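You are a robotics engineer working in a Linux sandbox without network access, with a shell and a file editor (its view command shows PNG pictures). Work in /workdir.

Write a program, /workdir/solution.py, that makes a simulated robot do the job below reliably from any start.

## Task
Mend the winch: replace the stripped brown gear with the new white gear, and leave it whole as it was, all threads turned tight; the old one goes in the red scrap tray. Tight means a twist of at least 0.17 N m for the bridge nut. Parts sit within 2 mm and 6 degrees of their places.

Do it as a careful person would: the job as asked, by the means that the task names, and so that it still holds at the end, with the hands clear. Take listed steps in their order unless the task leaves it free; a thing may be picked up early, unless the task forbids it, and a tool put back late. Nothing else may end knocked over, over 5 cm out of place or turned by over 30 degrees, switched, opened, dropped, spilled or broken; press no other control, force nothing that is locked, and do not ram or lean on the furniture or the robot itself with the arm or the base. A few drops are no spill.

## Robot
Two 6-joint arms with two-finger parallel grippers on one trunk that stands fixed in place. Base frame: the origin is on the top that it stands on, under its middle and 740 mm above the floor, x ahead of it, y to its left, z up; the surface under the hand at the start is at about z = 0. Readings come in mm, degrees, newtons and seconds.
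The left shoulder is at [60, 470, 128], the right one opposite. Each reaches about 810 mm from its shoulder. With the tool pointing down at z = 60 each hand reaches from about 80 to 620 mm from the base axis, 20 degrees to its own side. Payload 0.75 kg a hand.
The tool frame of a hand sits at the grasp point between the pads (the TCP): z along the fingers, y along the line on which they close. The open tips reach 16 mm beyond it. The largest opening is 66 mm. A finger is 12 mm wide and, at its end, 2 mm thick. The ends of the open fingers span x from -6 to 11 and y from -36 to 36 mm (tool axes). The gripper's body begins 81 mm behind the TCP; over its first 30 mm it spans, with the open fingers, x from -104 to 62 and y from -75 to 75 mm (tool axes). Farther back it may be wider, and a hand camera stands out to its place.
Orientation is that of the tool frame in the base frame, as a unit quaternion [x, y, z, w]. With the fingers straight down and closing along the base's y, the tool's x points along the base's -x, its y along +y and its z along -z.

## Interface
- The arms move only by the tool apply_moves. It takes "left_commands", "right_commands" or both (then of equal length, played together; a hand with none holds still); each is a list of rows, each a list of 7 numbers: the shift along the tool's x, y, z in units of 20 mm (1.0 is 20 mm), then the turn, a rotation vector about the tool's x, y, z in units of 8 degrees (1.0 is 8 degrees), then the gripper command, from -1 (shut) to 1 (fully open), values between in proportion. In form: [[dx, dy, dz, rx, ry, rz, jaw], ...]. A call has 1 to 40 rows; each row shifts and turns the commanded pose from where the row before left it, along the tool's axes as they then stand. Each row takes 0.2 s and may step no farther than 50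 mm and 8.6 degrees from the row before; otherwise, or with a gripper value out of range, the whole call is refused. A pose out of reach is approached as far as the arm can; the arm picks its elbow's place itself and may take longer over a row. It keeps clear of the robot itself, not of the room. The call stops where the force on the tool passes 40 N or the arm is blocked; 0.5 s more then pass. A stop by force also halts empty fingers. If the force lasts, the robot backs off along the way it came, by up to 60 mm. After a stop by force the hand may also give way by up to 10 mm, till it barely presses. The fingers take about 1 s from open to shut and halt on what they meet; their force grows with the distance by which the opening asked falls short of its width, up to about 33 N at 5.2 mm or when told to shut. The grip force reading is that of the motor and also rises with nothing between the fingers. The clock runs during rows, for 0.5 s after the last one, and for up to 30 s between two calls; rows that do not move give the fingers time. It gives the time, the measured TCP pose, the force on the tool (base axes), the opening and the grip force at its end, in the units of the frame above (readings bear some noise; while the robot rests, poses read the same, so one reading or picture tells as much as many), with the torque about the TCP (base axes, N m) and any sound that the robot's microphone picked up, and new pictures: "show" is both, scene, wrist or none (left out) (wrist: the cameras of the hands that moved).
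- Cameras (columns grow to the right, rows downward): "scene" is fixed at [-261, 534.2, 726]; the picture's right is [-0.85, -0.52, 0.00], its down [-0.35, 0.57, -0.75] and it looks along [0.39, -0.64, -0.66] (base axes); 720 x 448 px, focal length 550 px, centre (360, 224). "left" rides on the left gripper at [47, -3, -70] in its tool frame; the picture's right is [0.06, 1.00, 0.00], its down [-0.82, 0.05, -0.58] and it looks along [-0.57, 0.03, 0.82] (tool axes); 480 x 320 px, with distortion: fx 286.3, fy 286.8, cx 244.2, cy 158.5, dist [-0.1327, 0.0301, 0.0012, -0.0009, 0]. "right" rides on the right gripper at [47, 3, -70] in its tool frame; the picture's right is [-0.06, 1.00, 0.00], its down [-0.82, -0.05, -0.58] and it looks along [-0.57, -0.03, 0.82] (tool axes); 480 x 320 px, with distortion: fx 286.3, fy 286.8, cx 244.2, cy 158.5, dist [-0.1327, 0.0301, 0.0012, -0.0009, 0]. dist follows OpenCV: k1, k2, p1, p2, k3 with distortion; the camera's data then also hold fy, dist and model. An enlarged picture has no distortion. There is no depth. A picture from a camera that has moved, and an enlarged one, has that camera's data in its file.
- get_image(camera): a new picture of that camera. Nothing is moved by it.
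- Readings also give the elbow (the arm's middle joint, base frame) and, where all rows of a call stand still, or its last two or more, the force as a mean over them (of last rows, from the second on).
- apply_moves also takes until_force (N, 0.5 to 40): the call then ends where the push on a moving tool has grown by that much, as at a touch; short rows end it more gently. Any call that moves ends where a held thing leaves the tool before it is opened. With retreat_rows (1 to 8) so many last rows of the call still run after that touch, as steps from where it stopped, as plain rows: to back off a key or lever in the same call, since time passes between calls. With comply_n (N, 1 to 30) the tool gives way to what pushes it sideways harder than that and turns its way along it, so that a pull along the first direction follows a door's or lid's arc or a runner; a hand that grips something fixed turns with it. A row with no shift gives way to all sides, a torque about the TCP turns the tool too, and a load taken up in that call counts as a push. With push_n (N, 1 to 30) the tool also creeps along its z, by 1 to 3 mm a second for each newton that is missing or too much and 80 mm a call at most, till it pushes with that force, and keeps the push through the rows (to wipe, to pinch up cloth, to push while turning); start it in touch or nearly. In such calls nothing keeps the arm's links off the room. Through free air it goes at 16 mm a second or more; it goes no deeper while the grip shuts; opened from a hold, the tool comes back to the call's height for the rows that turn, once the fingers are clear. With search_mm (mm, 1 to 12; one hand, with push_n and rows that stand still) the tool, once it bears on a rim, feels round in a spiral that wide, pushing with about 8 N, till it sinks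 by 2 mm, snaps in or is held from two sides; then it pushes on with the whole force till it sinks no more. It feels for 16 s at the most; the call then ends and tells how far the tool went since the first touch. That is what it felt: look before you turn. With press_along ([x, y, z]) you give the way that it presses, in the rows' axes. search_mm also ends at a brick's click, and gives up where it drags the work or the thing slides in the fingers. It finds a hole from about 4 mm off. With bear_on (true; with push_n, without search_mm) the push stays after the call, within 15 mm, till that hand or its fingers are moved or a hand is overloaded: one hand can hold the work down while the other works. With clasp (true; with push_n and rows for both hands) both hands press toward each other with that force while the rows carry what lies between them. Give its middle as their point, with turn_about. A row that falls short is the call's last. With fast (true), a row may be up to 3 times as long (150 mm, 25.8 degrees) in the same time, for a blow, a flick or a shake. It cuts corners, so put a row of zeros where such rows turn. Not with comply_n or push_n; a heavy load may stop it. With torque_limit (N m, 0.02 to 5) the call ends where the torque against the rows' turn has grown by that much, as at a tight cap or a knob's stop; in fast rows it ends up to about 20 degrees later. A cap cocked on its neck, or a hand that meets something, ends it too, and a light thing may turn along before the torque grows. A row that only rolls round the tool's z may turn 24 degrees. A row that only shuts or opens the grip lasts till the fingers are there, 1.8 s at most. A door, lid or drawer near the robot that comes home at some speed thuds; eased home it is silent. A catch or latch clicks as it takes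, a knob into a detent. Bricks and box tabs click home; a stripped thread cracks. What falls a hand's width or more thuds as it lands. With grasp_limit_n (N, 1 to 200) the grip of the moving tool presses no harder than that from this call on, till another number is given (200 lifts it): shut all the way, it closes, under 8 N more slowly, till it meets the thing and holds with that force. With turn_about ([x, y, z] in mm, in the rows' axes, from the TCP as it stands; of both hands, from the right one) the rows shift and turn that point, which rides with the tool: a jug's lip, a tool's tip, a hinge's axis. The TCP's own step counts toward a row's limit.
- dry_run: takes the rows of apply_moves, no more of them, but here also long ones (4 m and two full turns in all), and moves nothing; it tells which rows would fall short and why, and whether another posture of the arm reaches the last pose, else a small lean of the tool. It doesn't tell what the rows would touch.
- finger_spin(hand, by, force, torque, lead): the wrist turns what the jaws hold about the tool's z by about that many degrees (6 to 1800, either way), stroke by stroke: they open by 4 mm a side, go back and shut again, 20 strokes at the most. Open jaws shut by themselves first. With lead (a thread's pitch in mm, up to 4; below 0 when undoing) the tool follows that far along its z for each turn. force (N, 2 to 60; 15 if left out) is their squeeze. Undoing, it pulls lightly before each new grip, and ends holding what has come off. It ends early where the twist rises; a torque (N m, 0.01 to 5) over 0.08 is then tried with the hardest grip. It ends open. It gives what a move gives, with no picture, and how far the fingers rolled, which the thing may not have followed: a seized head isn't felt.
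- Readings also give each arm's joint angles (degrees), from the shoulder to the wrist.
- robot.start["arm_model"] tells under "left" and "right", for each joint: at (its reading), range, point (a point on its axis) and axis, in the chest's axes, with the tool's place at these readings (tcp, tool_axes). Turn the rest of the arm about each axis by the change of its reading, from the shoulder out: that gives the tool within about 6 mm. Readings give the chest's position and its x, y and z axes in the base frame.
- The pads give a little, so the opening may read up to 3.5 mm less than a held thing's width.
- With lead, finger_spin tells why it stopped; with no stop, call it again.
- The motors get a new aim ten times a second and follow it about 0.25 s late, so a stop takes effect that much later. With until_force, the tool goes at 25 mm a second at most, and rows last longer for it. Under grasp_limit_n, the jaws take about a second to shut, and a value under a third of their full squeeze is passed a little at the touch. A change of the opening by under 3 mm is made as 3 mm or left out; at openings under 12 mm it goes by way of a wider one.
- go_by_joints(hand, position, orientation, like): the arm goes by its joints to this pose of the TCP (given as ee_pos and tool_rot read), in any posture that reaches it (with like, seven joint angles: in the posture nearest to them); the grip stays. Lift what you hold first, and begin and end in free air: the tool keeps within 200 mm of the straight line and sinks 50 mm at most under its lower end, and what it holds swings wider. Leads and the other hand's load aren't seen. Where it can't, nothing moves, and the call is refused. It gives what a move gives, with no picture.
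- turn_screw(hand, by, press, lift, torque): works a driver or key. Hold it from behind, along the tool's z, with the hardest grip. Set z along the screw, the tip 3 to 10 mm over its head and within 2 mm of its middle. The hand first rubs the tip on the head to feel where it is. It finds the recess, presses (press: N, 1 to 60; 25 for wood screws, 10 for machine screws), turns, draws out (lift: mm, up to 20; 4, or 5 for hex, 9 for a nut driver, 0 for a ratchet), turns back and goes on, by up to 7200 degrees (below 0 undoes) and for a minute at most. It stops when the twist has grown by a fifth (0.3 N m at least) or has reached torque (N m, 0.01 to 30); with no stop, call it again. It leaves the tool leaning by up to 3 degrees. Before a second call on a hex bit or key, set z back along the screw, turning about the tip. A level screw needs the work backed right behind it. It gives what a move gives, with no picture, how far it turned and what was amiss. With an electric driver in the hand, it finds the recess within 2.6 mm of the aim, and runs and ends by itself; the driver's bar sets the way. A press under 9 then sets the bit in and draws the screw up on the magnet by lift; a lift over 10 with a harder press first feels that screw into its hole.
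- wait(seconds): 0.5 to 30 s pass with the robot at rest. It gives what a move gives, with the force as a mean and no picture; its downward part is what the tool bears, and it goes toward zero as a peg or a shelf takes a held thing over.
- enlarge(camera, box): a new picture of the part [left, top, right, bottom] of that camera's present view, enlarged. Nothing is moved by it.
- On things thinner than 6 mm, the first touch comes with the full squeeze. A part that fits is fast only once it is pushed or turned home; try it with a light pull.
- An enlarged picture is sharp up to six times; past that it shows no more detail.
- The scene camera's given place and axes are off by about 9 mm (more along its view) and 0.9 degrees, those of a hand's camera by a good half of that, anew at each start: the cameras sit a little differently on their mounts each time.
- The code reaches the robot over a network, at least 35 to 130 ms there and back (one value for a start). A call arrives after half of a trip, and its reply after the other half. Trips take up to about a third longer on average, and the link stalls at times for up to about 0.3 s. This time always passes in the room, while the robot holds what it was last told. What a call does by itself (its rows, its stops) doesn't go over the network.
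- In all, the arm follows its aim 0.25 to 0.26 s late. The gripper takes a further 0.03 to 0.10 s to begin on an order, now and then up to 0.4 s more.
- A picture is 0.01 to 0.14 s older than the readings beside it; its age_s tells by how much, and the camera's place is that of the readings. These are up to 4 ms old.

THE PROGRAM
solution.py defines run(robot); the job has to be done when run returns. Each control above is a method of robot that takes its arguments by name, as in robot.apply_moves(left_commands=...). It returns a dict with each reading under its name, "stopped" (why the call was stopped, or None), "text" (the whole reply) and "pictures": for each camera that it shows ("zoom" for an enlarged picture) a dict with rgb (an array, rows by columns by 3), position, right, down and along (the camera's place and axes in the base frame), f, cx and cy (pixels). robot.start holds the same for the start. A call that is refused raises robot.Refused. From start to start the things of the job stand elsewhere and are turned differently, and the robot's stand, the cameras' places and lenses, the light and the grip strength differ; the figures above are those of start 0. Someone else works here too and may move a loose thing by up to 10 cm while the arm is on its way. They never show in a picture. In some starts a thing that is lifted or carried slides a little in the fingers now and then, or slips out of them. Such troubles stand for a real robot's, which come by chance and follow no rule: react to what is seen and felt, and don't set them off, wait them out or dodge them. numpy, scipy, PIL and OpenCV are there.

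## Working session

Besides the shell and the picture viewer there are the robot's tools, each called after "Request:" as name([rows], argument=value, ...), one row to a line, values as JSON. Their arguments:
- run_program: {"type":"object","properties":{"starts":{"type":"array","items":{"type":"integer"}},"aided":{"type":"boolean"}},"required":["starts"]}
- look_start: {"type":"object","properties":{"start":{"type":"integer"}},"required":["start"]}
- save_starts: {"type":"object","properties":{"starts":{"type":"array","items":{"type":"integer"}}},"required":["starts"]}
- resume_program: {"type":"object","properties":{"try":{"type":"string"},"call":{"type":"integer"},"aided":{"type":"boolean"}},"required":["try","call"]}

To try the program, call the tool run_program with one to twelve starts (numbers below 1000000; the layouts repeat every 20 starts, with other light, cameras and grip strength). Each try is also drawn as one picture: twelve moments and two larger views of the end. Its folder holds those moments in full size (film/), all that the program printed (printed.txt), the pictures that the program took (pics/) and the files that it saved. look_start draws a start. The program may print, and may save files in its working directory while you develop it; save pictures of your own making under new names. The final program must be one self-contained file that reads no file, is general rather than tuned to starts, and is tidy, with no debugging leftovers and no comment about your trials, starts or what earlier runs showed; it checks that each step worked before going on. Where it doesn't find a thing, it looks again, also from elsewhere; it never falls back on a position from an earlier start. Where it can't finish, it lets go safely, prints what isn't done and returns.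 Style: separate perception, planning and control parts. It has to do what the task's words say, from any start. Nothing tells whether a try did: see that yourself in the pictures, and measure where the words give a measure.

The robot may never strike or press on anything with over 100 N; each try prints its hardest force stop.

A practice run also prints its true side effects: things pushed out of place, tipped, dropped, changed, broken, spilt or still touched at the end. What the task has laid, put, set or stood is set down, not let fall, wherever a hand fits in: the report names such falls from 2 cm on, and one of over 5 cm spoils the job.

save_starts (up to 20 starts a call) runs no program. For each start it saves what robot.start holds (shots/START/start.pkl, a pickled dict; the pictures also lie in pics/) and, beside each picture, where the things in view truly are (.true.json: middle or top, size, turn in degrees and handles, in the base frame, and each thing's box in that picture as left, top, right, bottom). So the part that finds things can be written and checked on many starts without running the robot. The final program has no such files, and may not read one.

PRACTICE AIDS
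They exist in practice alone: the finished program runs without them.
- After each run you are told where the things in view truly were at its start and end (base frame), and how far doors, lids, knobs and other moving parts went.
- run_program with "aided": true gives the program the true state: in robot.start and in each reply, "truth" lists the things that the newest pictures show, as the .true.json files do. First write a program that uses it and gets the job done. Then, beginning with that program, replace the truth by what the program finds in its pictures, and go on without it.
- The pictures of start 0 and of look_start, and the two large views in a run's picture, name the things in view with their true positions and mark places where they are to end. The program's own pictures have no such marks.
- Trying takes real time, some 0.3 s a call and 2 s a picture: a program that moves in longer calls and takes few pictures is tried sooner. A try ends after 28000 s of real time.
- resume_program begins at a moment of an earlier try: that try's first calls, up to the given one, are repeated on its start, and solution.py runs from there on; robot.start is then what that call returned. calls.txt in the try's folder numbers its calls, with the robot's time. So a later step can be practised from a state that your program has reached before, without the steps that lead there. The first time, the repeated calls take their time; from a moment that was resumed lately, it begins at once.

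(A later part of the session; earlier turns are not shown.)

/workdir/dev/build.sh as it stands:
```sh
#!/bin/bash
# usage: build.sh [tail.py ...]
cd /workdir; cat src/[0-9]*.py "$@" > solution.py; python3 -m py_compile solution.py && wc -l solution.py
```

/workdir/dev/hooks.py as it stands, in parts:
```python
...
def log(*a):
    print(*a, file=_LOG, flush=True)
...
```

```bash
cd /workdir && grep -n -B22 "SETBACK" runs/026_start100/log.txt | cut -c1-210 | grep -v "fit#" | head -40; echo; grep -B9 "SETBACK" runs/026_start111/log.txt | cut -c1-250 | grep -v "fit#"
```

```text
841-      TRUTH bridge nut0 [136.0, 38.0, 95.0] -11.0 17
842-  [668] l tool [136.9  29.4 107.1] tilt [-12.8  11.1] yaw 49.6 lag [-0.9 -0.1  0.3  0.2 -0.2 -0.5] F [-1.7  0.5  2.9] M [0.16 0.02 0.01] w 23.8 32.7 
846-      TRUTH bridge nut0 [135.0, 38.0, 97.0] -11.0 17
847-  [669] l tool [136.1  28.9 109.7] tilt [-13.2  10.8] yaw 49.5 lag [-1.6 -0.1  2.2 -0.1 -0.4 -0.6] F [-1.2 -1.2  4. ] M [ 0.14 -0.01  0.05] w 23.8 33.3 
851-      TRUTH bridge nut0 [136.0, 37.0, 94.0] -11.0 17
852-  [671] l tool [136.6  27.9 106.8] tilt [-13.4  10.9] yaw 49.5 lag [ 0.2 -0.4 17.  -0.3 -0.3 -0.4] F [-1.4  1.   0.4] M [-0.15  0.04 -0.06] w 23.8 32.8 stopped in row 5 (left hand): the force on the tool ch
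856-   gap 9.1 [-0.2 -0.6] 0.3
857-      TRUTH bridge nut0 [135.0, 39.0, 94.0] -11.0 17
858-  [672] l tool [136.1  29.9 106.8] tilt [-12.8  10.9] yaw 49.5 lag [-0.4  2.   2.9  0.6  0.  -0.2] F [-2.1  3.5  1.5] M [-0.06  0.05  0.  ] w 23.8 32.8 
859-      TRUTH bridge nut0 [135.0, 37.0, 95.0] -170.0 19
860-  [679] l tool [139.6  33.  106.8] tilt [-13.1  11.7] yaw -108.7 lag [0.8 2.1 2.9 0.7 0.2 0.6] F [-0.8  4.2  1.6] M [-0.04  0.03  0.12] w 23.8 32.7 
861-      TRUTH bridge nut0 [135.0, 40.0, 98.0] -170.0 18
862-  [681] l tool [138.9  35.8 110. ] tilt [-11.8  12.1] yaw -108.7 lag [-0.   4.8 -8.   1.9  0.5  0.4] F [ 0.1  1.3 -5.8] M [-0.14  0.   -0.03] w 23.8 32.9 
863:SETBACK the near nut does not take its thread
--
876-      TRUTH bridge nut0 [135.0, 38.0, 98.0] -11.0 17
877-  [692] l tool [136.   28.4 110.2] tilt [-13.   10.9] yaw 49.4 lag [-1.6 -0.3  6.2  0.2 -0.2 -0.3] F [-0.9 -2.   3.9] M [0.14 0.   0.02] w 23.8 32.7 
881-      TRUTH bridge nut0 [136.0, 38.0, 96.0] -11.0 17
882-  [694] l tool [136.7  28.7 108.3] tilt [-12.7  11. ] yaw 49.8 lag [-1.4 -0.1  5.5  0.5 -0.1 -0.2] F [-0.2 -1.3  3.5] M [ 0.19 -0.01  0.02] w 23.8 32.7 
886-      TRUTH bridge nut0 [136.0, 37.0, 94.0] -10.0 18
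887-  [695] l tool [136.5  28.  106.5] tilt [-13.1  11.3] yaw 50.2 lag [ 2.   0.1 21.   0.3  0.4  0.6] F [-1.3  2.4 -1.1] M [-0.05 -0.06  0.02] w 23.8 32.6 stopped in row 4 (left hand): the force on the tool ch
891-   gap 8.9 [-0.4 -0.5] 0.5
892-      TRUTH bridge nut0 [137.0, 36.0, 94.0] -10.0 18
893-  [696] l tool [137.6  27.2 106.8] tilt [-13.5  10.9] yaw 50.1 lag [ 1.1 -0.8  3.3 -0.3 -0.4  0.1] F [ 2.2 -3.6  8.2] M [ 0.31  0.12 -0.1 ] w 23.8 33.3 
894-      TRUTH bridge nut0 [137.0, 36.0, 95.0] -170.0 20
895-  [703] l tool [141.1  32.4 106.8] tilt [-13.5  11.9] yaw -108.0 lag [ 2.2  1.4  3.2  0.1 -0.1  0.8] F [3.  1.8 6.8] M [ 0.38  0.23 -0.01] w 23.8 32.8 
896-      TRUTH bridge nut0 [136.0, 38.0, 98.0] -170.0 19
897-  [705] l tool [140.   34.  110.2] tilt [-12.6  12.2] yaw -108.5 lag [ 1.1  2.9 -7.5  0.9  0.1  0.2] F [-0.8  1.8 -4.9] M [-0.09 -0.15  0.05] w 23.8 33.2 
898:SETBACK the near nut does not take its thread

  [612] r tool [  75.1 -129.8   34.6] tilt [0.3 0.1] yaw 90.2 lag [ 0.5  2.3  3.8  0.7 -0.1  0.3] F [-0.4  1.6  4.3] M [-0.1   0.07  0.06] w 51.5 0.1 
      TRUTH bridge nut0 [107.0, -135.0, 10.0] 53.0 31
  [614] r tool [  70.5 -127.3   30.8] tilt [ 1.1 -0.1] yaw 90.6 lag [-0.6  5.8 14.2  1.7 -0.3  0. ] F [-0.7 -0.8  1.5] M [ 0.01 -0.12 -0.05] w 51.5 0.1 stopped in row 5 (right hand): the force on the tool changed by as much as was asked; the commande
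      TRUTH bridge nut0 [107.0, -134.0, 10.0] 53.0 29
  [616] r tool [  71.2 -127.2   30.7] tilt [ 1.2 -0. ] yaw 90.8 lag [-6.5  4.  10.7  1.2 -0.1  0.6] F [-0.1 -0.6  1.5] M [ 0.02 -0.11 -0.02] w 51.5 0.0 stopped in row 5 (right hand): the force on the tool changed by as much as was asked; the commande
      TRUTH bridge nut0 [107.0, -134.0, 10.0] 53.0 30
  [617] r tool [  71.1 -126.9   30.7] tilt [ 1.3 -0.1] yaw 90.8 lag [-3.7  4.2 10.7  1.3 -0.1  0.4] F [0.3 0.1 1.9] M [ 0.04 -0.12 -0.05] w 51.5 0.0 stopped in row 4 (right hand): the force on the tool changed by as much as was asked; the commanded p
SETBACK the fingers meet something at the bridge
```

```bash
cd /workdir && sed -n 815,845p runs/026_start100/log.txt | cut -c1-200; echo; grep "TRUTH bridge" runs/026_start111/log.txt | awk '{print $2,$3,$4,$5,$6,$7,$8}' | awk -F'[][]' '{split($2,a,","); if (a[3]<12) print}' | uniq | head -30
```

```text
== offer 
      TRUTH bridge nut0 [135.0, 34.0, 112.0] -13.0 2
  [658] l tool [134.3  24.7 124.5] tilt [-1.3  1. ] yaw 49.2 lag [-1.4 -1.8  2.9 -0.4 -0.5 -0.6] F [ 0.  -1.9  4.5] M [ 0.15 -0.06 -0.11] w 23.8 32.9 
    fit#111 <genexpr> n=54 sup=0.89 [ 0.1  0.1  0.1  0.   0.1 -0. ] sd [0.17 0.11 0.33 0.29 0.28 0.5 ]
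    fit#111 <genexpr> n=46 sup=0.98 [  1.2  -0.1  -1.8  -0.1 -15.4   0. ] sd [0.18 0.15 0.34 0.83 0.81 0.99]
    fit#111 sight_winch n=99 sup=0.92 [ 1.  -0.3  0.3  0.2  0.4  0.4] sd [0.19 1.01 0.4  0.58 0.15 0.22]
      TRUTH bridge nut0 [137.0, 35.0, 100.0] -13.0 2
  [660] l tool [135.9  25.  112.6] tilt [-0.8  1.2] yaw 49.6 lag [-0.8 -2.   3.  -0.2 -0.1 -0.3] F [-0.6 -1.9  3.8] M [0.1  0.06 0.14] w 23.8 33.4 
    fit#112 <genexpr> n=54 sup=0.87 [ 0.1  0.1  0.1  0.   0.1 -0. ] sd [0.17 0.11 0.33 0.29 0.28 0.5 ]
    fit#112 <genexpr> n=46 sup=0.98 [  1.2  -0.1  -1.8  -0.2 -15.5   0. ] sd [0.18 0.15 0.34 0.81 0.79 0.99]
    fit#112 sight_winch n=94 sup=0.90 [-0.1 -0.4  0.1  0.4  0.3  0.2] sd [0.15 0.91 0.35 0.6  0.15 0.21]
      TRUTH bridge nut0 [135.0, 36.0, 100.0] -12.0 2
  [662] l tool [134.1  26.2 112. ] tilt [-0.7  1.2] yaw 49.6 lag [-1.8 -0.9  2.7  0.   0.1 -0.4] F [-0.5  0.   3.2] M [0.05 0.08 0.09] w 23.8 32.8 
    fit#113 <genexpr> n=54 sup=0.89 [ 0.1  0.1  0.1  0.   0.1 -0. ] sd [0.17 0.11 0.33 0.29 0.28 0.5 ]
    fit#113 <genexpr> n=46 sup=0.98 [  1.2  -0.1  -1.8  -0.2 -15.6   0. ] sd [0.18 0.15 0.34 0.83 0.8  0.99]
    fit#113 sight_winch n=94 sup=0.88 [ 0.  -0.4  0.1  0.2  0.2  0.2] sd [0.16 0.91 0.37 0.6  0.15 0.22]
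      TRUTH bridge nut0 [136.0, 34.0, 99.0] -12.0 2
  [664] l tool [134.8  24.9 111.7] tilt [-1.2  0.8] yaw 49.9 lag [-1.2 -1.6  2.1 -0.3 -0.2 -0.1] F [-0.3 -2.3  4.1] M [0.14 0.09 0.09] w 23.8 33.5 
    fit#114 <genexpr> n=54 sup=0.85 [ 0.1  0.1  0.1  0.   0.1 -0. ] sd [0.17 0.11 0.33 0.29 0.28 0.5 ]
    fit#114 <genexpr> n=46 sup=0.98 [  1.1  -0.1  -1.8  -0.2 -15.6   0. ] sd [0.18 0.15 0.35 0.83 0.8  0.99]
    fit#114 sight_winch n=94 sup=0.88 [-0.  -0.3  0.2  0.2  0.   0.2] sd [0.15 0.91 0.36 0.6  0.14 0.22]
      TRUTH bridge nut0 [135.0, 36.0, 96.0] -11.0 17
  [666] l tool [136.8  29.  108.5] tilt [-13.   10.9] yaw 49.5 lag [-1.3 -1.   1.8 -0.1 -0.3 -0.4] F [-0.7 -2.6  4.9] M [0.21 0.   0.  ] w 23.8 33.2 
    fit#115 <genexpr> n=48 sup=0.79 [-0.6 -0.1 -0.4 -0.  -0.  -0. ] sd [0.16 0.11 0.32 0.29 0.28 0.5 ]
    fit#115 <genexpr> n=46 sup=0.89 [-0.7 -0.1 -0.4 -0.1 -1.   0. ] sd [0.2  0.17 0.36 0.84 0.8  0.98]
    fit#115 sight_winch n=98 sup=0.90 [ 1.2  2.6  1.1 -0.2  0.3 -0.3] sd [0.14 0.27 0.46 0.23 0.12 0.19]
      TRUTH bridge nut0 [136.0, 38.0, 95.0] -11.0 17
  [668] l tool [136.9  29.4 107.1] tilt [-12.8  11.1] yaw 49.6 lag [-0.9 -0.1  0.3  0.2 -0.2 -0.5] F [-1.7  0.5  2.9] M [0.16 0.02 0.01] w 23.8 32.7 
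    fit#116 <genexpr> n=48 sup=0.81 [-0.7 -0.1 -0.3 -0.  -0.1 -0. ] sd [0.16 0.11 0.31 0.29 0.28 0.5 ]
    fit#116 <genexpr> n=46 sup=0.91 [-0.8 -0.1 -0.3 -0.1 -1.1  0. ] sd [0.2  0.16 0.35 0.83 0.79 0.98]
    fit#116 sight_winch n=93 sup=0.92 [ 0.2  0.5  0.  -0.   0.2 -0.2] sd [0.16 0.33 0.43 0.26 0.13 0.19]

bridge nut1 [302.0, -308.0, 8.0] 136.0 1
bridge nut1 [302.0, -308.0, 8.0] 136.0 0
bridge nut0 [110.0, -137.0, 8.0] 50.0 1
bridge nut0 [110.0, -137.0, 8.0] 50.0 0
bridge nut0 [107.0, -135.0, 10.0] 53.0 31
bridge nut0 [107.0, -134.0, 10.0] 53.0 29
bridge nut0 [107.0, -134.0, 10.0] 53.0 30
bridge nut0 [114.0, -137.0, 8.0] 51.0 0
bridge nut0 [118.0, -138.0, 8.0] 50.0 0
bridge nut0 [119.0, -138.0, 8.0] 50.0 0
bridge nut1 [303.0, -309.0, 8.0] 137.0 0
```

```bash
cd /workdir && grep -B14 -A6 "TRUTH leaflet \[407" runs/026_start106/log.txt | cut -c1-220 | grep -v "fit#"; grep TRUTH runs/026_start106/log.txt | head -14
```

```text
   fitted white gear True 0.0
CHECKPOINT put_on white gear call 237 real 453s
== put_on green gear
== take_hold green gear 
  [527] r tool [145.1 -51.  103.5] tilt [2.2 0.2] yaw 83.1 lag [-1.2 -2.9 -8.1 -1.7  0.4  0.2] F [ 0.  -0.7 -5.8] M [ 0.07 -0.11  0.06] w 37.1 0.0 
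  [531] r tool [ 252.8 -368.6  152.2] tilt [ 0.3 -0. ] yaw 27.3 lag [0.4 3.2 0.6 0.5 0.5 0.2] F [5.9 4.5 2.1] M [-0.04  0.04 -0.12] w 37.1 0.1 
      TRUTH green gear [312.0, -317.0, 15.0] -158.0 0
  [534] r tool [ 257.3 -369.3   79.3] tilt [ 0.3 -0. ] yaw 26.8 lag [ 2.5  4.3  3.4  0.7  0.1 -0.3] F [0.1 1.3 3.7] M [-0.09  0.08 -0.06] w 37.1 0.0 
   places green gear 1 [(0.94, array([ 314., -320.]))]
      TRUTH leaflet [407.0, -44.0, 133.0] -89.0 0
  [536] r tool [ 314.1 -318.8   54.6] tilt [-0.  -0.1] yaw 27.0 lag [-0.5  3.2  4.1  0.6  0.2 -0.2] F [-0.5  2.3  3.3] M [-0.03  0.11 -0.14] w 37.1 0.1 
      TRUTH leaflet [409.0, -42.0, 133.0] -89.0 0
  [538] r tool [ 316.3 -314.7   52.5] tilt [ 0.1 -0. ] yaw 27.1 lag [ 0.3  4.8  3.9  0.6  0.2 -0.3] F [0.7 2.1 4.7] M [ 0.02  0.07 -0.15] w 37.1 0.0 
      TRUTH white gear [1.0, -214.0, 20.0] 123.0 0
      TRUTH green gear [135.0, -100.0, 56.0] -90.0 0
      TRUTH red gear [135.0, -140.0, 72.0] -90.0 0
      TRUTH bearing bridge [135.0, -100.0, 76.0] -90.0 0
      TRUTH winch drum [135.0, -140.0, 92.0] -90.0 0
      TRUTH bridge nut0 [135.0, -14.0, 87.0] -90.0 0
      TRUTH bridge nut1 [135.0, -186.0, 87.0] -90.0 0
      TRUTH stripped brown gear [135.0, -60.0, 51.0] -90.0 0
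      TRUTH leaflet [401.0, -49.0, 133.0] -91.0 0
      TRUTH red scrap tray [157.0, 195.0, 14.0] -122.0 0
      TRUTH winch drum [135.0, -141.0, 115.0] -90.0 0
      TRUTH winch drum [216.0, -295.0, 62.0] -131.0 0
      TRUTH winch drum [218.0, -293.0, 26.0] -131.0 1
      TRUTH winch drum [217.0, -294.0, 11.0] -131.0 1
```

```bash
cd /workdir && grep "TRUTH bearing" runs/026_start111/log.txt | uniq | sed -n 1,14p | tr -s ' ' | tr '\n' ';'; echo; cat > dev/slid.py <<'EOF'
import sys,glob,re,numpy as np
for r in sorted(glob.glob(f'/workdir/runs/{sys.argv[1]}*')):
    step='';t=0;pair=[]
    for l in open(r+'/log.txt'):
        m=re.match(r'== (take_off|scrap|put_on|screw_on) (.*)',l)
        if m:step=m.group(1)[:4]+' '+m.group(2).strip()
        m=re.match(r'  \[(\d+)\]',l)
        if m:t=int(m.group(1))
        m=re.match(r'    fit#(\d+) <genexpr> n=(\d+) sup=(\S+) \[(.*?)\]',l)
        if m:
            pair.append((int(m.group(1)),int(m.group(2)),float(m.group(3)),np.array(m.group(4).split(),float)))
            if len(pair)==2:
                a,b=pair;pair=[]
                if b[2]>a[2]+0.1 or a[2]<0.6 or np.abs(a[3][:3]).max()>1.8: print(r[-3:],t,step,'#',a[0],a[1:3],b[1:3],a[3][[0,2,4]],b[3][[0,2,4]])
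EOF
python3 dev/slid.py 026 | head -60
```

```text
 TRUTH bearing bridge [235.0, -100.0, 76.0] -90.0 0; TRUTH bearing bridge [235.0, -101.0, 107.0] -90.0 0; TRUTH bearing bridge [43.0, -215.0, 53.0] -91.0 1; TRUTH bearing bridge [45.0, -216.0, 18.0] -91.0 1; TRUTH bearing bridge [45.0, -217.0, 4.0] -91.0 0; TRUTH bearing bridge [72.0, -131.0, 4.0] -91.0 0; TRUTH bearing bridge [73.0, -131.0, 4.0] -91.0 0; TRUTH bearing bridge [73.0, -132.0, 13.0] -91.0 0; TRUTH bearing bridge [234.0, -101.0, 112.0] -90.0 2; TRUTH bearing bridge [235.0, -101.0, 100.0] -90.0 2; TRUTH bearing bridge [235.0, -100.0, 97.0] -90.0 2; TRUTH bearing bridge [235.0, -100.0, 100.0] -90.0 2; TRUTH bearing bridge [235.0, -100.0, 76.0] -90.0 1; TRUTH bearing bridge [235.0, -100.0, 76.0] -90.0 0;
100 533 put_ green gear # 72 (74, 0.54) (75, 0.85) [ 1.  -0.2  0.1] [0.1 7.1 0.2]
100 541 put_ green gear # 76 (76, 0.63) (77, 0.78) [ 0.8 -0.9  0.1] [-1.   1.2  5.7]
100 546 put_ green gear # 77 (79, 0.61) (77, 0.9) [-0.9  0.9 -0.1] [ 1.1 -1.1 -5.7]
100 563 put_ green gear # 80 (68, 0.37) (77, 0.88) [-0.9 -0.3 -0. ] [ 3.2 -1.1  2.3]
100 660 scre near nut # 112 (54, 0.87) (46, 0.98) [0.1 0.1 0.1] [  1.2  -1.8 -15.5]
100 664 scre near nut # 114 (54, 0.85) (46, 0.98) [0.1 0.1 0.1] [  1.1  -1.8 -15.6]
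100 738 scre near nut # 129 (54, 0.8) (45, 0.93) [0.  0.5 0.1] [  1.1  -1.8 -14.6]
102 499 put_ white gear # 60 (66, 0.79) (66, 0.91) [0.1 0.  0.1] [-0.4  1.   1.8]
103 410 take green gear # 39 (77, 0.65) (77, 0.82) [-0.5  0.3 -0. ] [-1.8  2.   4.1]
103 500 put_ white gear # 58 (68, 0.79) (70, 0.9) [ 0.1  0.3 -0.1] [-0.7  1.8  2.6]
103 531 put_ green gear # 67 (77, 0.69) (72, 0.81) [-0.3  0.1  0. ] [-1.   0.9  4.1]
103 533 put_ green gear # 68 (76, 0.71) (73, 0.85) [-0.4  0.1  0. ] [-1.   0.9  4.2]
103 822 scre far nut # 115 (52, 0.56) (48, 0.6) [-1.   0.   0.1] [-0.2 -0.9  3.4]
104 427 scra brown gear # 50 (73, 0.75) (73, 0.86) [-0.9  0.2  0. ] [-1.5  1.1  2.1]
104 610 put_ bridge # 101 (137, 0.64) (141, 0.96) [-0.2  1.   0.8] [ 0.2 -0.3  3.6]
104 620 put_ bridge # 103 (130, 0.77) (128, 0.98) [ 0.5 -0.4 -1. ] [ 0.2 -0.1 -3.5]
104 812 scre far nut # 121 (52, 0.54) (48, 0.67) [-0.9 -0.   0.1] [-0.1 -1.   2.6]
105 466 scra brown gear # 53 (68, 0.76) (68, 0.88) [-0.3  0.1 -0.1] [-1.1  1.5  2.4]
105 493 scra brown gear # 58 (66, 0.77) (67, 0.88) [-0.1 -0.2  0. ] [-0.7  0.9  2.1]
105 499 scra brown gear # 59 (64, 0.45) (76, 0.55) [ 1.3 -1.1  0.1] [-1.3  1.9 10.8]
105 575 put_ white gear # 78 (63, 0.76) (65, 0.88) [-0.1 -0.2 -0. ] [-0.6  1.   2. ]
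105 578 put_ white gear # 80 (63, 0.76) (65, 0.89) [-0.  -0.2 -0.1] [-0.8  1.3  2.5]
105 646 put_ green gear # 100 (74, 0.78) (74, 0.95) [ 0.4 -1.1  0.3] [ 0.2 -1.3  1.8]
105 673 put_ red gear # 108 (90, 0.8) (90, 0.8) [ 0.9 -1.9  0.4] [ 1.  -1.8  1.3]
105 703 put_ bridge # 118 (124, 0.58) (126, 0.94) [-0.8  1.3  0.4] [0.  0.1 4. ]
105 712 put_ bridge # 120 (119, 0.75) (115, 0.99) [ 0.9 -2.2 -0.8] [ 0.  -0.2 -3.7]
105 732 scre near nut # 125 (52, 0.71) (52, 0.87) [-0.  -0.2  0. ] [ 0.3 -0.7  2. ]
105 923 scre far nut # 140 (52, 0.56) (53, 0.66) [0.6 1.9 0.1] [0.2 2.5 2.4]
106 450 scra brown gear # 51 (65, 0.37) (80, 0.47) [ 2.  -0.2  0.2] [-1.   0.9 20. ]
106 500 put_ white gear # 63 (67, 0.78) (68, 0.97) [ 0.2 -0.2  0.1] [-0.3  0.8  2.2]
106 561 put_ green gear # 82 (74, 0.81) (74, 0.92) [ 0.4 -0.4  0.1] [ 0.1 -0.7  1.2]
106 893 scre far nut # 127 (52, 0.81) (55, 0.82) [0.7 2.4 0.1] [0.4 3.1 1.4]
106 895 scre far nut # 128 (51, 0.67) (51, 0.78) [0.9 2.2 0.2] [0.8 2.6 2.3]
106 897 scre far nut # 129 (54, 0.57) (57, 0.65) [0.6 2.5 0.2] [0.4 3.  2.1]
106 898 scre far nut # 130 (51, 0.63) (55, 0.71) [0.9 2.2 0.1] [0.6 2.8 2.2]
106 900 scre far nut # 131 (54, 0.63) (53, 0.74) [0.7 2.4 0.2] [0.7 2.7 2.2]
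106 902 scre far nut # 132 (55, 0.55) (57, 0.61) [0.8 2.5 0.2] [1.  2.6 2.9]
108 435 scra brown gear # 44 (70, 0.76) (70, 0.9) [0.2 0.2 0. ] [-0.6  1.6  2.6]
108 868 scre far nut # 127 (51, 0.59) (51, 0.59) [-0.3  0.5  0.1] [ 0.4 -0.4  2. ]
108 1030 put_ drum # 136 (110, 0.75) (111, 0.89) [ 0.1 -0.1 -0.4] [-0.2 -0.   1.9]
109 452 scra brown gear # 46 (60, 0.62) (61, 0.77) [0.3 0.2 0. ] [0.1 1.1 3. ]
109 508 put_ white gear # 58 (61, 0.77) (61, 0.92) [ 0.3  0.2 -0. ] [-0.5  2.1  2.5]
109 656 scre near nut # 101 (53, 0.83) (44, 0.93) [0.  0.3 0.1] [  1.2  -2.2 -13.9]
110 509 put_ white gear # 64 (64, 0.77) (67, 0.9) [ 0.1 -0.5  0.2] [-0.4  0.4  2. ]
110 639 put_ bridge # 109 (125, 0.67) (127, 0.94) [-0.9  1.2  0.7] [ 0.1 -0.4  3.7]
111 418 scra brown gear # 45 (72, 0.75) (71, 0.86) [-0.2  0.3 -0.1] [-0.8  1.6  1.9]
111 448 scra brown gear # 51 (64, 0.8) (65, 0.94) [ 0.9 -0.1  0. ] [0.2 1.2 2.5]
111 646 put_ bridge # 109 (132, 0.98) (132, 0.98) [0.4 3.4 0.6] [0.3 3.5 0.7]
111 648 put_ bridge # 110 (132, 0.98) (132, 0.98) [0.4 3.4 0.6] [0.3 3.5 0.7]
111 651 put_ bridge # 111 (118, 0.97) (117, 0.97) [0.9 3.  0.6] [0.8 3.1 0.8]
111 679 scre near nut # 121 (55, 0.53) (59, 0.53) [-0.7 -0.1  0.1] [-2.6  2.8 -2.5]
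111 829 scre far nut # 127 (53, 0.79) (54, 0.8) [0.4 2.1 0.1] [-0.1  3.2  0.4]
111 832 scre far nut # 129 (53, 0.79) (55, 0.8) [0.4 2.  0.1] [-0.3  3.3  0.5]
111 834 scre far nut # 130 (53, 0.57) (53, 0.66) [0.7 1.8 0.1] [0.5 2.4 2.6]
```

```bash
cd /workdir && cp -r src dev/src_v2 && dev/build.sh
```

```text
1616 solution.py
```

Request:
run_program(starts=[112,113])

```text
start 112: the program ran to its end; ended at 571 s after 269 calls; force stops 0; side effects: none; picture: runs/027_start112/film.png
truly, at the start (base frame, mm): white gear middle [265.0, -256.0, 20.0], turned 117.0 degrees; green gear middle [185.0, -100.0, 56.0], turned -90.0 degrees; red gear middle [185.0, -140.0, 72.0], turned -90.0 degrees; bearing bridge middle [185.0, -100.0, 76.0], turned -90.0 degrees; winch drum middle [185.0, -140.0, 92.0], turned -90.0 degrees; bridge nut middle [185.0, -14.0, 87.0], turned -90.0 degrees; bridge nut middle [185.0, -186.0, 87.0], turned -90.0 degrees; stripped brown gear middle [185.0, -60.0, 51.0], turned -90.0 degrees; scrap tray top [208.0, 156.0, 4.0], turned -66.0 degrees; leaflet middle [486.0, -111.0, 133.0], turned -89.0 degrees
truly, at the end (base frame, mm): white gear middle [265.0, -256.0, 20.0], turned 117.0 degrees; green gear middle [303.0, -459.0, 15.0], turned -179.0 degrees; red gear middle [277.0, -369.0, 21.0], turned -157.0 degrees; bearing bridge middle [310.0, -91.0, 4.0], turned -90.0 degrees; winch drum middle [67.0, -233.0, 11.0], turned -92.0 degrees; bridge nut middle [84.0, 172.0, 8.0], turned -44.0 degrees; bridge nut middle [60.0, -166.0, 8.0], turned 45.0 degrees; stripped brown gear middle [14.0, -203.0, 20.0], turned -100.0 degrees; scrap tray top [208.0, 156.0, 4.0], turned -66.0 degrees; red scrap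 tray middle [208.0, 156.0, 14.0], turned -66.0 degrees; leaflet middle [486.0, -111.0, 133.0], turned -89.0 degrees
Setback: the fingers did not close on the near nut
Setback: the near nut does not come to stand where it should
Setback: the right arm did not get through
Setback: the right arm did not get through
Setback: the right arm did not get through
Setback: the right arm did not get through
Setback: the right arm did not get through
Setback: the right arm did not get through
Setback: the right arm did not get through
Setback: the right arm did not get through
Stopped: the step with the brown gear does not work
Not done: scrap the brown gear, put on the white gear, put on the green gear, put on the red gear, put on the bridge, screw on the near nut, screw on the far nut, put on the drum

start 113: the program ran to its end; ended at 898 s after 403 calls; force stops 0; side effects: none; picture: runs/027_start113/film.png
truly, at the start (base frame, mm): white gear middle [452.0, -165.0, 20.0], turned -132.0 degrees; green gear middle [335.0, -50.0, 56.0], turned -90.0 degrees; red gear middle [335.0, -90.0, 72.0], turned -90.0 degrees; bearing bridge middle [335.0, -50.0, 76.0], turned -90.0 degrees; winch drum middle [335.0, -90.0, 92.0], turned -90.0 degrees; bridge nut middle [335.0, 36.0, 87.0], turned -90.0 degrees; bridge nut middle [335.0, -136.0, 87.0], turned -90.0 degrees; stripped brown gear middle [335.0, -10.0, 51.0], turned -90.0 degrees; scrap tray top [366.0, 213.0, 4.0], turned -54.0 degrees; red scrap tray middle [366.0, 213.0, 14.0], turned -54.0 degrees; leaflet middle [652.0, -124.0, 133.0], turned -91.0 degrees
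truly, at the end (base frame, mm): white gear middle [335.0, -10.0, 51.0], turned -158.0 degrees; green gear middle [335.0, -50.0, 56.0], turned -91.0 degrees; red gear middle [335.0, -90.0, 72.0], turned -90.0 degrees; bearing bridge middle [156.0, -205.0, 4.0], turned 90.0 degrees; winch drum middle [228.0, -216.0, 11.0], turned -80.0 degrees; bridge nut middle [254.0, 146.0, 8.0], turned 31.0 degrees; bridge nut middle [276.0, -267.0, 8.0], turned 42.0 degrees; stripped brown gear middle [367.0, 215.0, 24.0], turned -107.0 degrees; scrap tray top [366.0, 213.0, 4.0], turned -54.0 degrees; red scrap tray middle [366.0, 213.0, 14.0], turned -54.0 degrees
Setback: the bridge slipped out of the fingers
Setback: the brown gear is not seen where it should be
Setback: the bridge does not go home
Setback: the bridge does not go home
Setback: the bridge does not go home
Setback: the bridge does not go home
Setback: the bridge does not go home
Setback: the bridge does not go home
Setback: the bridge does not go home
Setback: the bridge does not go home
Stopped: the step with the bridge does not work
Not done: put on the bridge, screw on the near nut, screw on the far nut, put on the drum
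```

```bash
cd /workdir && dev/build.sh dev/hooks.py
```

```text
1741 solution.py
```

Request:
run_program(starts=[112,113,114,115,116,117,118,119,120,121,122,123], aided=true)

```text
start 112: the program ran to its end; ended at 992 s after 461 calls; force stops 0; side effects: none; picture: runs/028_start112/film.png
truly, at the start (base frame, mm): white gear middle [265.0, -256.0, 20.0], turned 117.0 degrees; green gear middle [185.0, -100.0, 56.0], turned -90.0 degrees; red gear middle [185.0, -140.0, 72.0], turned -90.0 degrees; bearing bridge middle [185.0, -100.0, 76.0], turned -90.0 degrees; winch drum middle [185.0, -140.0, 92.0], turned -90.0 degrees; bridge nut middle [185.0, -14.0, 87.0], turned -90.0 degrees; bridge nut middle [185.0, -186.0, 87.0], turned -90.0 degrees; stripped brown gear middle [185.0, -60.0, 51.0], turned -90.0 degrees; scrap tray top [208.0, 156.0, 4.0], turned -66.0 degrees; leaflet middle [486.0, -111.0, 133.0], turned -89.0 degrees
truly, at the end (base frame, mm): white gear middle [185.0, -60.0, 51.0], turned 107.0 degrees; green gear middle [185.0, -100.0, 56.0], turned -84.0 degrees; red gear middle [185.0, -140.0, 72.0], turned -91.0 degrees; bearing bridge middle [185.0, -100.0, 76.0], turned -90.0 degrees; winch drum middle [185.0, -140.0, 92.0], turned -90.0 degrees; bridge nut middle [185.0, -14.0, 88.0], turned 140.0 degrees; bridge nut middle [185.0, -186.0, 88.0], turned 123.0 degrees; stripped brown gear middle [211.0, 146.0, 24.0], turned -132.0 degrees; scrap tray top [208.0, 156.0, 4.0], turned -66.0 degrees; red scrap tray middle [208.0, 156.0, 14.0], turned -66.0 degrees; leaflet middle [486.0, -111.0, 133.0], turned -89.0 degrees
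Setback: the near nut does not take its thread
The winch is mended.

start 113: the program ran to its end; ended at 522 s after 245 calls; force stops 0; side effects: none; picture: runs/028_start113/film.png
truly, at the start (base frame, mm): white gear middle [452.0, -165.0, 20.0], turned -132.0 degrees; green gear middle [335.0, -50.0, 56.0], turned -90.0 degrees; red gear middle [335.0, -90.0, 72.0], turned -90.0 degrees; bearing bridge middle [335.0, -50.0, 76.0], turned -90.0 degrees; winch drum middle [335.0, -90.0, 92.0], turned -90.0 degrees; bridge nut middle [335.0, 36.0, 87.0], turned -90.0 degrees; bridge nut middle [335.0, -136.0, 87.0], turned -90.0 degrees; stripped brown gear middle [335.0, -10.0, 51.0], turned -90.0 degrees; scrap tray top [366.0, 213.0, 4.0], turned -54.0 degrees; red scrap tray middle [366.0, 213.0, 14.0], turned -54.0 degrees; leaflet middle [652.0, -124.0, 133.0], turned -91.0 degrees
truly, at the end (base frame, mm): white gear middle [452.0, -165.0, 20.0], turned -132.0 degrees; green gear middle [209.0, -50.0, 15.0], turned -111.0 degrees; red gear middle [263.0, -345.0, 21.0], turned -150.0 degrees; bearing bridge middle [157.0, -207.0, 4.0], turned -91.0 degrees; winch drum middle [230.0, -220.0, 11.0], turned -125.0 degrees; bridge nut middle [261.0, 153.0, 8.0], turned 1.0 degrees; bridge nut middle [284.0, -267.0, 8.0], turned 41.0 degrees; stripped brown gear middle [162.0, 34.0, 20.0], turned -102.0 degrees; scrap tray top [366.0, 213.0, 4.0], turned -54.0 degrees; red scrap tray middle [366.0, 213.0, 14.0], turned -54.0 degrees
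Setback: the brown gear is not seen where it should be
Setback: the brown gear is not seen where it should be
Setback: the brown gear is not seen where it should be
Setback: the brown gear is not seen where it should be
Setback: the brown gear is not seen where it should be
Setback: the brown gear is not seen where it should be
Setback: the brown gear is not seen where it should be
Setback: the brown gear is not seen where it should be
Stopped: the step with the brown gear does not work
Not done: scrap the brown gear, put on the white gear, put on the green gear, put on the red gear, put on the bridge, screw on the near nut, screw on the far nut, put on the drum

start 114: the program ran to its end; ended at 971 s after 459 calls; force stops 0; side effects: none; picture: runs/028_start114/film.png
truly, at the start (base frame, mm): white gear middle [271.0, -280.0, 20.0], turned -133.0 degrees; green gear middle [285.0, -50.0, 56.0], turned -90.0 degrees; red gear middle [285.0, -90.0, 72.0], turned -90.0 degrees; bearing bridge middle [285.0, -50.0, 76.0], turned -90.0 degrees; winch drum middle [285.0, -90.0, 92.0], turned -90.0 degrees; bridge nut middle [285.0, 36.0, 87.0], turned -90.0 degrees; bridge nut middle [285.0, -136.0, 87.0], turned -90.0 degrees; stripped brown gear middle [285.0, -10.0, 51.0], turned -90.0 degrees; scrap tray top [348.0, 245.0, 4.0], turned -61.0 degrees; leaflet middle [575.0, -54.0, 133.0], turned -95.0 degrees; red scrap tray middle [348.0, 245.0, 14.0], turned -61.0 degrees
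truly, at the end (base frame, mm): white gear middle [285.0, -10.0, 51.0], turned -72.0 degrees; green gear middle [285.0, -50.0, 56.0], turned -96.0 degrees; red gear middle [285.0, -90.0, 72.0], turned -89.0 degrees; bearing bridge middle [285.0, -50.0, 76.0], turned -90.0 degrees; winch drum middle [285.0, -91.0, 92.0], turned -90.0 degrees; bridge nut middle [285.0, 36.0, 88.0], turned 92.0 degrees; bridge nut middle [285.0, -136.0, 88.0], turned -98.0 degrees; stripped brown gear middle [352.0, 242.0, 24.0], turned -57.0 degrees; scrap tray top [348.0, 245.0, 4.0], turned -61.0 degrees; red scrap tray middle [348.0, 245.0, 14.0], turned -61.0 degrees
The winch is mended.

start 115: the program ran to its end; ended at 1081 s after 515 calls; force stops 0; side effects: none; picture: runs/028_start115/film.png
truly, at the start (base frame, mm): white gear middle [182.0, -267.0, 20.0], turned -52.0 degrees; green gear middle [135.0, -50.0, 56.0], turned -90.0 degrees; red gear middle [135.0, -90.0, 72.0], turned -90.0 degrees; bearing bridge middle [135.0, -50.0, 76.0], turned -90.0 degrees; winch drum middle [135.0, -90.0, 92.0], turned -90.0 degrees; bridge nut middle [135.0, 36.0, 87.0], turned -90.0 degrees; bridge nut middle [135.0, -136.0, 87.0], turned -90.0 degrees; stripped brown gear middle [135.0, -10.0, 51.0], turned -90.0 degrees; scrap tray top [158.0, 204.0, 4.0], turned -89.0 degrees; leaflet middle [446.0, 28.0, 133.0], turned -92.0 degrees; red scrap tray middle [158.0, 204.0, 14.0], turned -89.0 degrees
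truly, at the end (base frame, mm): white gear middle [135.0, -10.0, 51.0], turned 24.0 degrees; green gear middle [135.0, -50.0, 56.0], turned -90.0 degrees; red gear middle [135.0, -90.0, 72.0], turned -92.0 degrees; bearing bridge middle [134.0, -50.0, 76.0], turned -90.0 degrees; winch drum middle [135.0, -90.0, 92.0], turned -90.0 degrees; bridge nut middle [135.0, 36.0, 88.0], turned -30.0 degrees; bridge nut middle [135.0, -136.0, 88.0], turned 122.0 degrees; stripped brown gear middle [158.0, 203.0, 24.0], turned -85.0 degrees; scrap tray top [158.0, 204.0, 4.0], turned -89.0 degrees; red scrap tray middle [158.0, 204.0, 14.0], turned -89.0 degrees
The winch is mended.

start 116: the program ran to its end; ended at 1095 s after 516 calls; force stops 1, the hardest at 40 N; side effects: none; picture: runs/028_start116/film.png
truly, at the start (base frame, mm): white gear middle [110.0, -223.0, 20.0], turned 72.0 degrees; green gear middle [135.0, -50.0, 56.0], turned -90.0 degrees; red gear middle [135.0, -90.0, 72.0], turned -90.0 degrees; bearing bridge middle [135.0, -50.0, 76.0], turned -90.0 degrees; winch drum middle [135.0, -90.0, 92.0], turned -90.0 degrees; bridge nut middle [135.0, 36.0, 87.0], turned -90.0 degrees; bridge nut middle [135.0, -136.0, 87.0], turned -90.0 degrees; stripped brown gear middle [135.0, -10.0, 51.0], turned -90.0 degrees; scrap tray top [169.0, 261.0, 4.0], turned -92.0 degrees; leaflet middle [436.0, -109.0, 133.0], turned -94.0 degrees; red scrap tray middle [169.0, 261.0, 14.0], turned -92.0 degrees
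truly, at the end (base frame, mm): white gear middle [135.0, -10.0, 51.0], turned 92.0 degrees; green gear middle [135.0, -50.0, 56.0], turned -94.0 degrees; red gear middle [135.0, -90.0, 72.0], turned -105.0 degrees; bearing bridge middle [135.0, -50.0, 76.0], turned -90.0 degrees; winch drum middle [135.0, -90.0, 92.0], turned -109.0 degrees; bridge nut middle [135.0, 36.0, 88.0], turned -20.0 degrees; bridge nut middle [135.0, -136.0, 88.0], turned 123.0 degrees; stripped brown gear middle [171.0, 263.0, 24.0], turned -91.0 degrees; scrap tray top [169.0, 261.0, 4.0], turned -92.0 degrees; red scrap tray middle [169.0, 261.0, 14.0], turned -92.0 degrees; leaflet middle [436.0, -109.0, 133.0], turned -94.0 degrees
Setback: the red gear is not seen where it should be
The winch is mended.

start 117: the program ran to its end; ended at 1030 s after 469 calls; force stops 0; side effects: none; picture: runs/028_start117/film.png
truly, at the start (base frame, mm): white gear middle [266.0, -226.0, 20.0], turned -58.0 degrees; green gear middle [235.0, -50.0, 56.0], turned -90.0 degrees; red gear middle [235.0, -90.0, 72.0], turned -90.0 degrees; bearing bridge middle [235.0, -50.0, 76.0], turned -90.0 degrees; winch drum middle [235.0, -90.0, 92.0], turned -90.0 degrees; bridge nut middle [235.0, 36.0, 87.0], turned -90.0 degrees; bridge nut middle [235.0, -136.0, 87.0], turned -90.0 degrees; stripped brown gear middle [235.0, -10.0, 51.0], turned -90.0 degrees; scrap tray top [218.0, 261.0, 4.0], turned -76.0 degrees; leaflet middle [541.0, -100.0, 133.0], turned -95.0 degrees; red scrap tray middle [218.0, 261.0, 14.0], turned -76.0 degrees
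truly, at the end (base frame, mm): white gear middle [235.0, -10.0, 51.0], turned 25.0 degrees; green gear middle [235.0, -50.0, 56.0], turned -95.0 degrees; red gear middle [235.0, -90.0, 72.0], turned -90.0 degrees; bearing bridge middle [235.0, -50.0, 76.0], turned -90.0 degrees; winch drum middle [235.0, -91.0, 92.0], turned -90.0 degrees; bridge nut middle [235.0, 36.0, 88.0], turned 134.0 degrees; bridge nut middle [235.0, -136.0, 88.0], turned 114.0 degrees; stripped brown gear middle [220.0, 263.0, 24.0], turned -84.0 degrees; scrap tray top [218.0, 261.0, 4.0], turned -76.0 degrees; red scrap tray middle [218.0, 261.0, 14.0], turned -76.0 degrees
The winch is mended.

start 118: the program ran to its end; ended at 1011 s after 471 calls; force stops 0; side effects: none; picture: runs/028_start118/film.png
truly, at the start (base frame, mm): white gear middle [350.0, -294.0, 20.0], turned -92.0 degrees; green gear middle [235.0, -50.0, 56.0], turned -90.0 degrees; red gear middle [235.0, -90.0, 72.0], turned -90.0 degrees; bearing bridge middle [235.0, -50.0, 76.0], turned -90.0 degrees; winch drum middle [235.0, -90.0, 92.0], turned -90.0 degrees; bridge nut middle [235.0, 36.0, 87.0], turned -90.0 degrees; bridge nut middle [235.0, -136.0, 87.0], turned -90.0 degrees; stripped brown gear middle [235.0, -10.0, 51.0], turned -90.0 degrees; scrap tray top [246.0, 280.0, 4.0], turned -111.0 degrees; leaflet middle [519.0, -33.0, 133.0], turned -85.0 degrees; red scrap tray middle [246.0, 280.0, 14.0], turned -111.0 degrees
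truly, at the end (base frame, mm): white gear middle [235.0, -10.0, 51.0], turned -11.0 degrees; green gear middle [235.0, -50.0, 56.0], turned -90.0 degrees; red gear middle [235.0, -90.0, 72.0], turned -92.0 degrees; bearing bridge middle [235.0, -50.0, 76.0], turned -90.0 degrees; winch drum middle [235.0, -90.0, 92.0], turned -90.0 degrees; bridge nut middle [235.0, 36.0, 88.0], turned 103.0 degrees; bridge nut middle [235.0, -136.0, 88.0], turned 114.0 degrees; stripped brown gear middle [249.0, 278.0, 24.0], turned -39.0 degrees; scrap tray top [246.0, 280.0, 4.0], turned -111.0 degrees; red scrap tray middle [246.0, 280.0, 14.0], turned -111.0 degrees
The winch is mended.

start 119: the program ran to its end; ended at 1005 s after 459 calls; force stops 0; side effects: none; picture: runs/028_start119/film.png
truly, at the start (base frame, mm): white gear middle [371.0, -199.0, 20.0], turned 101.0 degrees; green gear middle [235.0, 0.0, 56.0], turned -90.0 degrees; red gear middle [235.0, -40.0, 72.0], turned -90.0 degrees; bearing bridge middle [235.0, 0.0, 76.0], turned -90.0 degrees; winch drum middle [235.0, -40.0, 92.0], turned -90.0 degrees; bridge nut middle [235.0, 86.0, 87.0], turned -90.0 degrees; bridge nut middle [235.0, -86.0, 87.0], turned -90.0 degrees; stripped brown gear middle [235.0, 40.0, 51.0], turned -90.0 degrees; scrap tray top [227.0, 298.0, 4.0], turned -99.0 degrees; red scrap tray middle [227.0, 298.0, 14.0], turned -99.0 degrees; leaflet middle [554.0, 16.0, 133.0], turned -89.0 degrees
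truly, at the end (base frame, mm): white gear middle [235.0, 40.0, 51.0], turned -154.0 degrees; green gear middle [235.0, 0.0, 56.0], turned -95.0 degrees; red gear middle [235.0, -40.0, 72.0], turned -90.0 degrees; bearing bridge middle [235.0, 0.0, 76.0], turned -90.0 degrees; winch drum middle [235.0, -40.0, 92.0], turned -91.0 degrees; bridge nut middle [235.0, 86.0, 88.0], turned 105.0 degrees; bridge nut middle [235.0, -86.0, 88.0], turned 123.0 degrees; stripped brown gear middle [224.0, 295.0, 24.0], turned -89.0 degrees; scrap tray top [227.0, 298.0, 4.0], turned -99.0 degrees; red scrap tray middle [227.0, 298.0, 14.0], turned -99.0 degrees
Setback: the bridge slipped out of the fingers
The winch is mended.

start 120: the program ran to its end; ended at 1087 s after 532 calls; force stops 0; side effects: none; picture: runs/028_start120/film.png
truly, at the start (base frame, mm): white gear middle [148.0, -236.0, 20.0], turned 168.0 degrees; green gear middle [135.0, -50.0, 56.0], turned -90.0 degrees; red gear middle [135.0, -90.0, 72.0], turned -90.0 degrees; bearing bridge middle [135.0, -50.0, 76.0], turned -90.0 degrees; winch drum middle [135.0, -90.0, 92.0], turned -90.0 degrees; bridge nut middle [135.0, 36.0, 87.0], turned -90.0 degrees; bridge nut middle [135.0, -136.0, 87.0], turned -90.0 degrees; stripped brown gear middle [135.0, -10.0, 51.0], turned -90.0 degrees; scrap tray top [186.0, 271.0, 4.0], turned -67.0 degrees; leaflet middle [425.0, -14.0, 133.0], turned -87.0 degrees; red scrap tray middle [186.0, 271.0, 14.0], turned -67.0 degrees
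truly, at the end (base frame, mm): white gear middle [135.0, -10.0, 51.0], turned -154.0 degrees; green gear middle [135.0, -50.0, 56.0], turned -96.0 degrees; red gear middle [135.0, -90.0, 72.0], turned -90.0 degrees; bearing bridge middle [135.0, -50.0, 76.0], turned -90.0 degrees; winch drum middle [135.0, -90.0, 92.0], turned -94.0 degrees; bridge nut middle [135.0, 36.0, 88.0], turned -30.0 degrees; bridge nut middle [135.0, -136.0, 88.0], turned 133.0 degrees; stripped brown gear middle [192.0, 276.0, 24.0], turned -56.0 degrees; scrap tray top [186.0, 271.0, 4.0], turned -67.0 degrees; red scrap tray middle [186.0, 271.0, 14.0], turned -67.0 degrees
The winch is mended.

start 121: the program ran to its end; ended at 510 s after 249 calls; force stops 0; side effects: none; picture: runs/028_start121/film.png
truly, at the start (base frame, mm): white gear middle [150.0, -312.0, 20.0], turned -54.0 degrees; green gear middle [185.0, -100.0, 56.0], turned -90.0 degrees; red gear middle [185.0, -140.0, 72.0], turned -90.0 degrees; bearing bridge middle [185.0, -100.0, 76.0], turned -90.0 degrees; winch drum middle [185.0, -140.0, 92.0], turned -90.0 degrees; bridge nut middle [185.0, -14.0, 87.0], turned -90.0 degrees; bridge nut middle [185.0, -186.0, 87.0], turned -90.0 degrees; stripped brown gear middle [185.0, -60.0, 51.0], turned -90.0 degrees; scrap tray top [360.0, 175.0, 4.0], turned -55.0 degrees; leaflet middle [453.0, -182.0, 133.0], turned -80.0 degrees; red scrap tray middle [360.0, 175.0, 14.0], turned -55.0 degrees
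truly, at the end (base frame, mm): white gear middle [150.0, -312.0, 20.0], turned -54.0 degrees; green gear middle [14.0, -181.0, 15.0], turned -82.0 degrees; red gear middle [294.0, -438.0, 21.0], turned -171.0 degrees; bearing bridge middle [303.0, -267.0, 4.0], turned -90.0 degrees; winch drum middle [60.0, -228.0, 11.0], turned -91.0 degrees; bridge nut middle [57.0, -141.0, 8.0], turned 59.0 degrees; bridge nut middle [240.0, -316.0, 8.0], turned -5.0 degrees; stripped brown gear middle [297.0, -126.0, 20.0], turned -128.0 degrees; scrap tray top [360.0, 175.0, 4.0], turned -55.0 degrees; leaflet middle [453.0, -182.0, 133.0], turned -80.0 degrees; red scrap tray middle [360.0, 175.0, 14.0], turned -55.0 degrees
Setback: the brown gear does not come to stand where it should
Setback: the right arm did not get through
Setback: the right arm did not get through
Setback: the right arm did not get through
Setback: the right arm did not get through
Setback: the right arm did not get through
Setback: the right arm did not get through
Setback: the right arm did not get through
Stopped: the step with the brown gear does not work
Not done: scrap the brown gear, put on the white gear, put on the green gear, put on the red gear, put on the bridge, screw on the near nut, screw on the far nut, put on the drum
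Setback: the right arm did not get through

start 122: the program ran to its end; ended at 1153 s after 522 calls; force stops 0; side effects: none; picture: runs/028_start122/film.png
truly, at the start (base frame, mm): white gear middle [277.0, -171.0, 20.0], turned 58.0 degrees; green gear middle [185.0, 0.0, 56.0], turned -90.0 degrees; red gear middle [185.0, -40.0, 72.0], turned -90.0 degrees; bearing bridge middle [185.0, 0.0, 76.0], turned -90.0 degrees; winch drum middle [185.0, -40.0, 92.0], turned -90.0 degrees; bridge nut middle [185.0, 86.0, 87.0], turned -90.0 degrees; bridge nut middle [185.0, -86.0, 87.0], turned -90.0 degrees; stripped brown gear middle [185.0, 40.0, 51.0], turned -90.0 degrees; scrap tray top [175.0, 242.0, 4.0], turned -110.0 degrees; leaflet middle [482.0, -38.0, 133.0], turned -85.0 degrees; red scrap tray middle [175.0, 242.0, 14.0], turned -110.0 degrees
truly, at the end (base frame, mm): white gear middle [185.0, 40.0, 51.0], turned 106.0 degrees; green gear middle [185.0, 0.0, 56.0], turned -95.0 degrees; red gear middle [185.0, -40.0, 72.0], turned -90.0 degrees; bearing bridge middle [185.0, -1.0, 76.0], turned -90.0 degrees; winch drum middle [185.0, -40.0, 92.0], turned -90.0 degrees; bridge nut middle [185.0, 86.0, 88.0], turned 130.0 degrees; bridge nut middle [185.0, -86.0, 88.0], turned 86.0 degrees; stripped brown gear middle [173.0, 241.0, 24.0], turned -91.0 degrees; scrap tray top [175.0, 242.0, 4.0], turned -110.0 degrees; red scrap tray middle [175.0, 242.0, 14.0], turned -110.0 degrees
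Setback: the far nut does not take its thread
Setback: the far nut does not take its thread
The winch is mended.

start 123: the program ran to its end; ended at 1155 s after 537 calls; force stops 0; side effects: none; picture: runs/028_start123/film.png
truly, at the start (base frame, mm): white gear middle [265.0, -263.0, 20.0], turned 177.0 degrees; green gear middle [235.0, -50.0, 56.0], turned -90.0 degrees; red gear middle [235.0, -90.0, 72.0], turned -90.0 degrees; bearing bridge middle [235.0, -50.0, 76.0], turned -90.0 degrees; winch drum middle [235.0, -90.0, 92.0], turned -90.0 degrees; bridge nut middle [235.0, 36.0, 87.0], turned -90.0 degrees; bridge nut middle [235.0, -136.0, 87.0], turned -90.0 degrees; stripped brown gear middle [235.0, -10.0, 51.0], turned -90.0 degrees; scrap tray top [293.0, 222.0, 4.0], turned -90.0 degrees; leaflet middle [461.0, -85.0, 133.0], turned -83.0 degrees; red scrap tray middle [293.0, 222.0, 14.0], turned -90.0 degrees
truly, at the end (base frame, mm): white gear middle [235.0, -10.0, 51.0], turned -73.0 degrees; green gear middle [235.0, -50.0, 56.0], turned -85.0 degrees; red gear middle [235.0, -90.0, 72.0], turned -89.0 degrees; bearing bridge middle [235.0, -50.0, 76.0], turned -90.0 degrees; winch drum middle [235.0, -90.0, 92.0], turned -89.0 degrees; bridge nut middle [235.0, 36.0, 88.0], turned 147.0 degrees; bridge nut middle [235.0, -136.0, 88.0], turned 106.0 degrees; stripped brown gear middle [299.0, 217.0, 24.0], turned -91.0 degrees; scrap tray top [293.0, 222.0, 4.0], turned -90.0 degrees; red scrap tray middle [293.0, 222.0, 14.0], turned -90.0 degrees; leaflet middle [461.0, -85.0, 133.0], turned -83.0 degrees
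Setback: the far nut does not take its thread
Setback: the far nut does not take its thread
The winch is mended.
```

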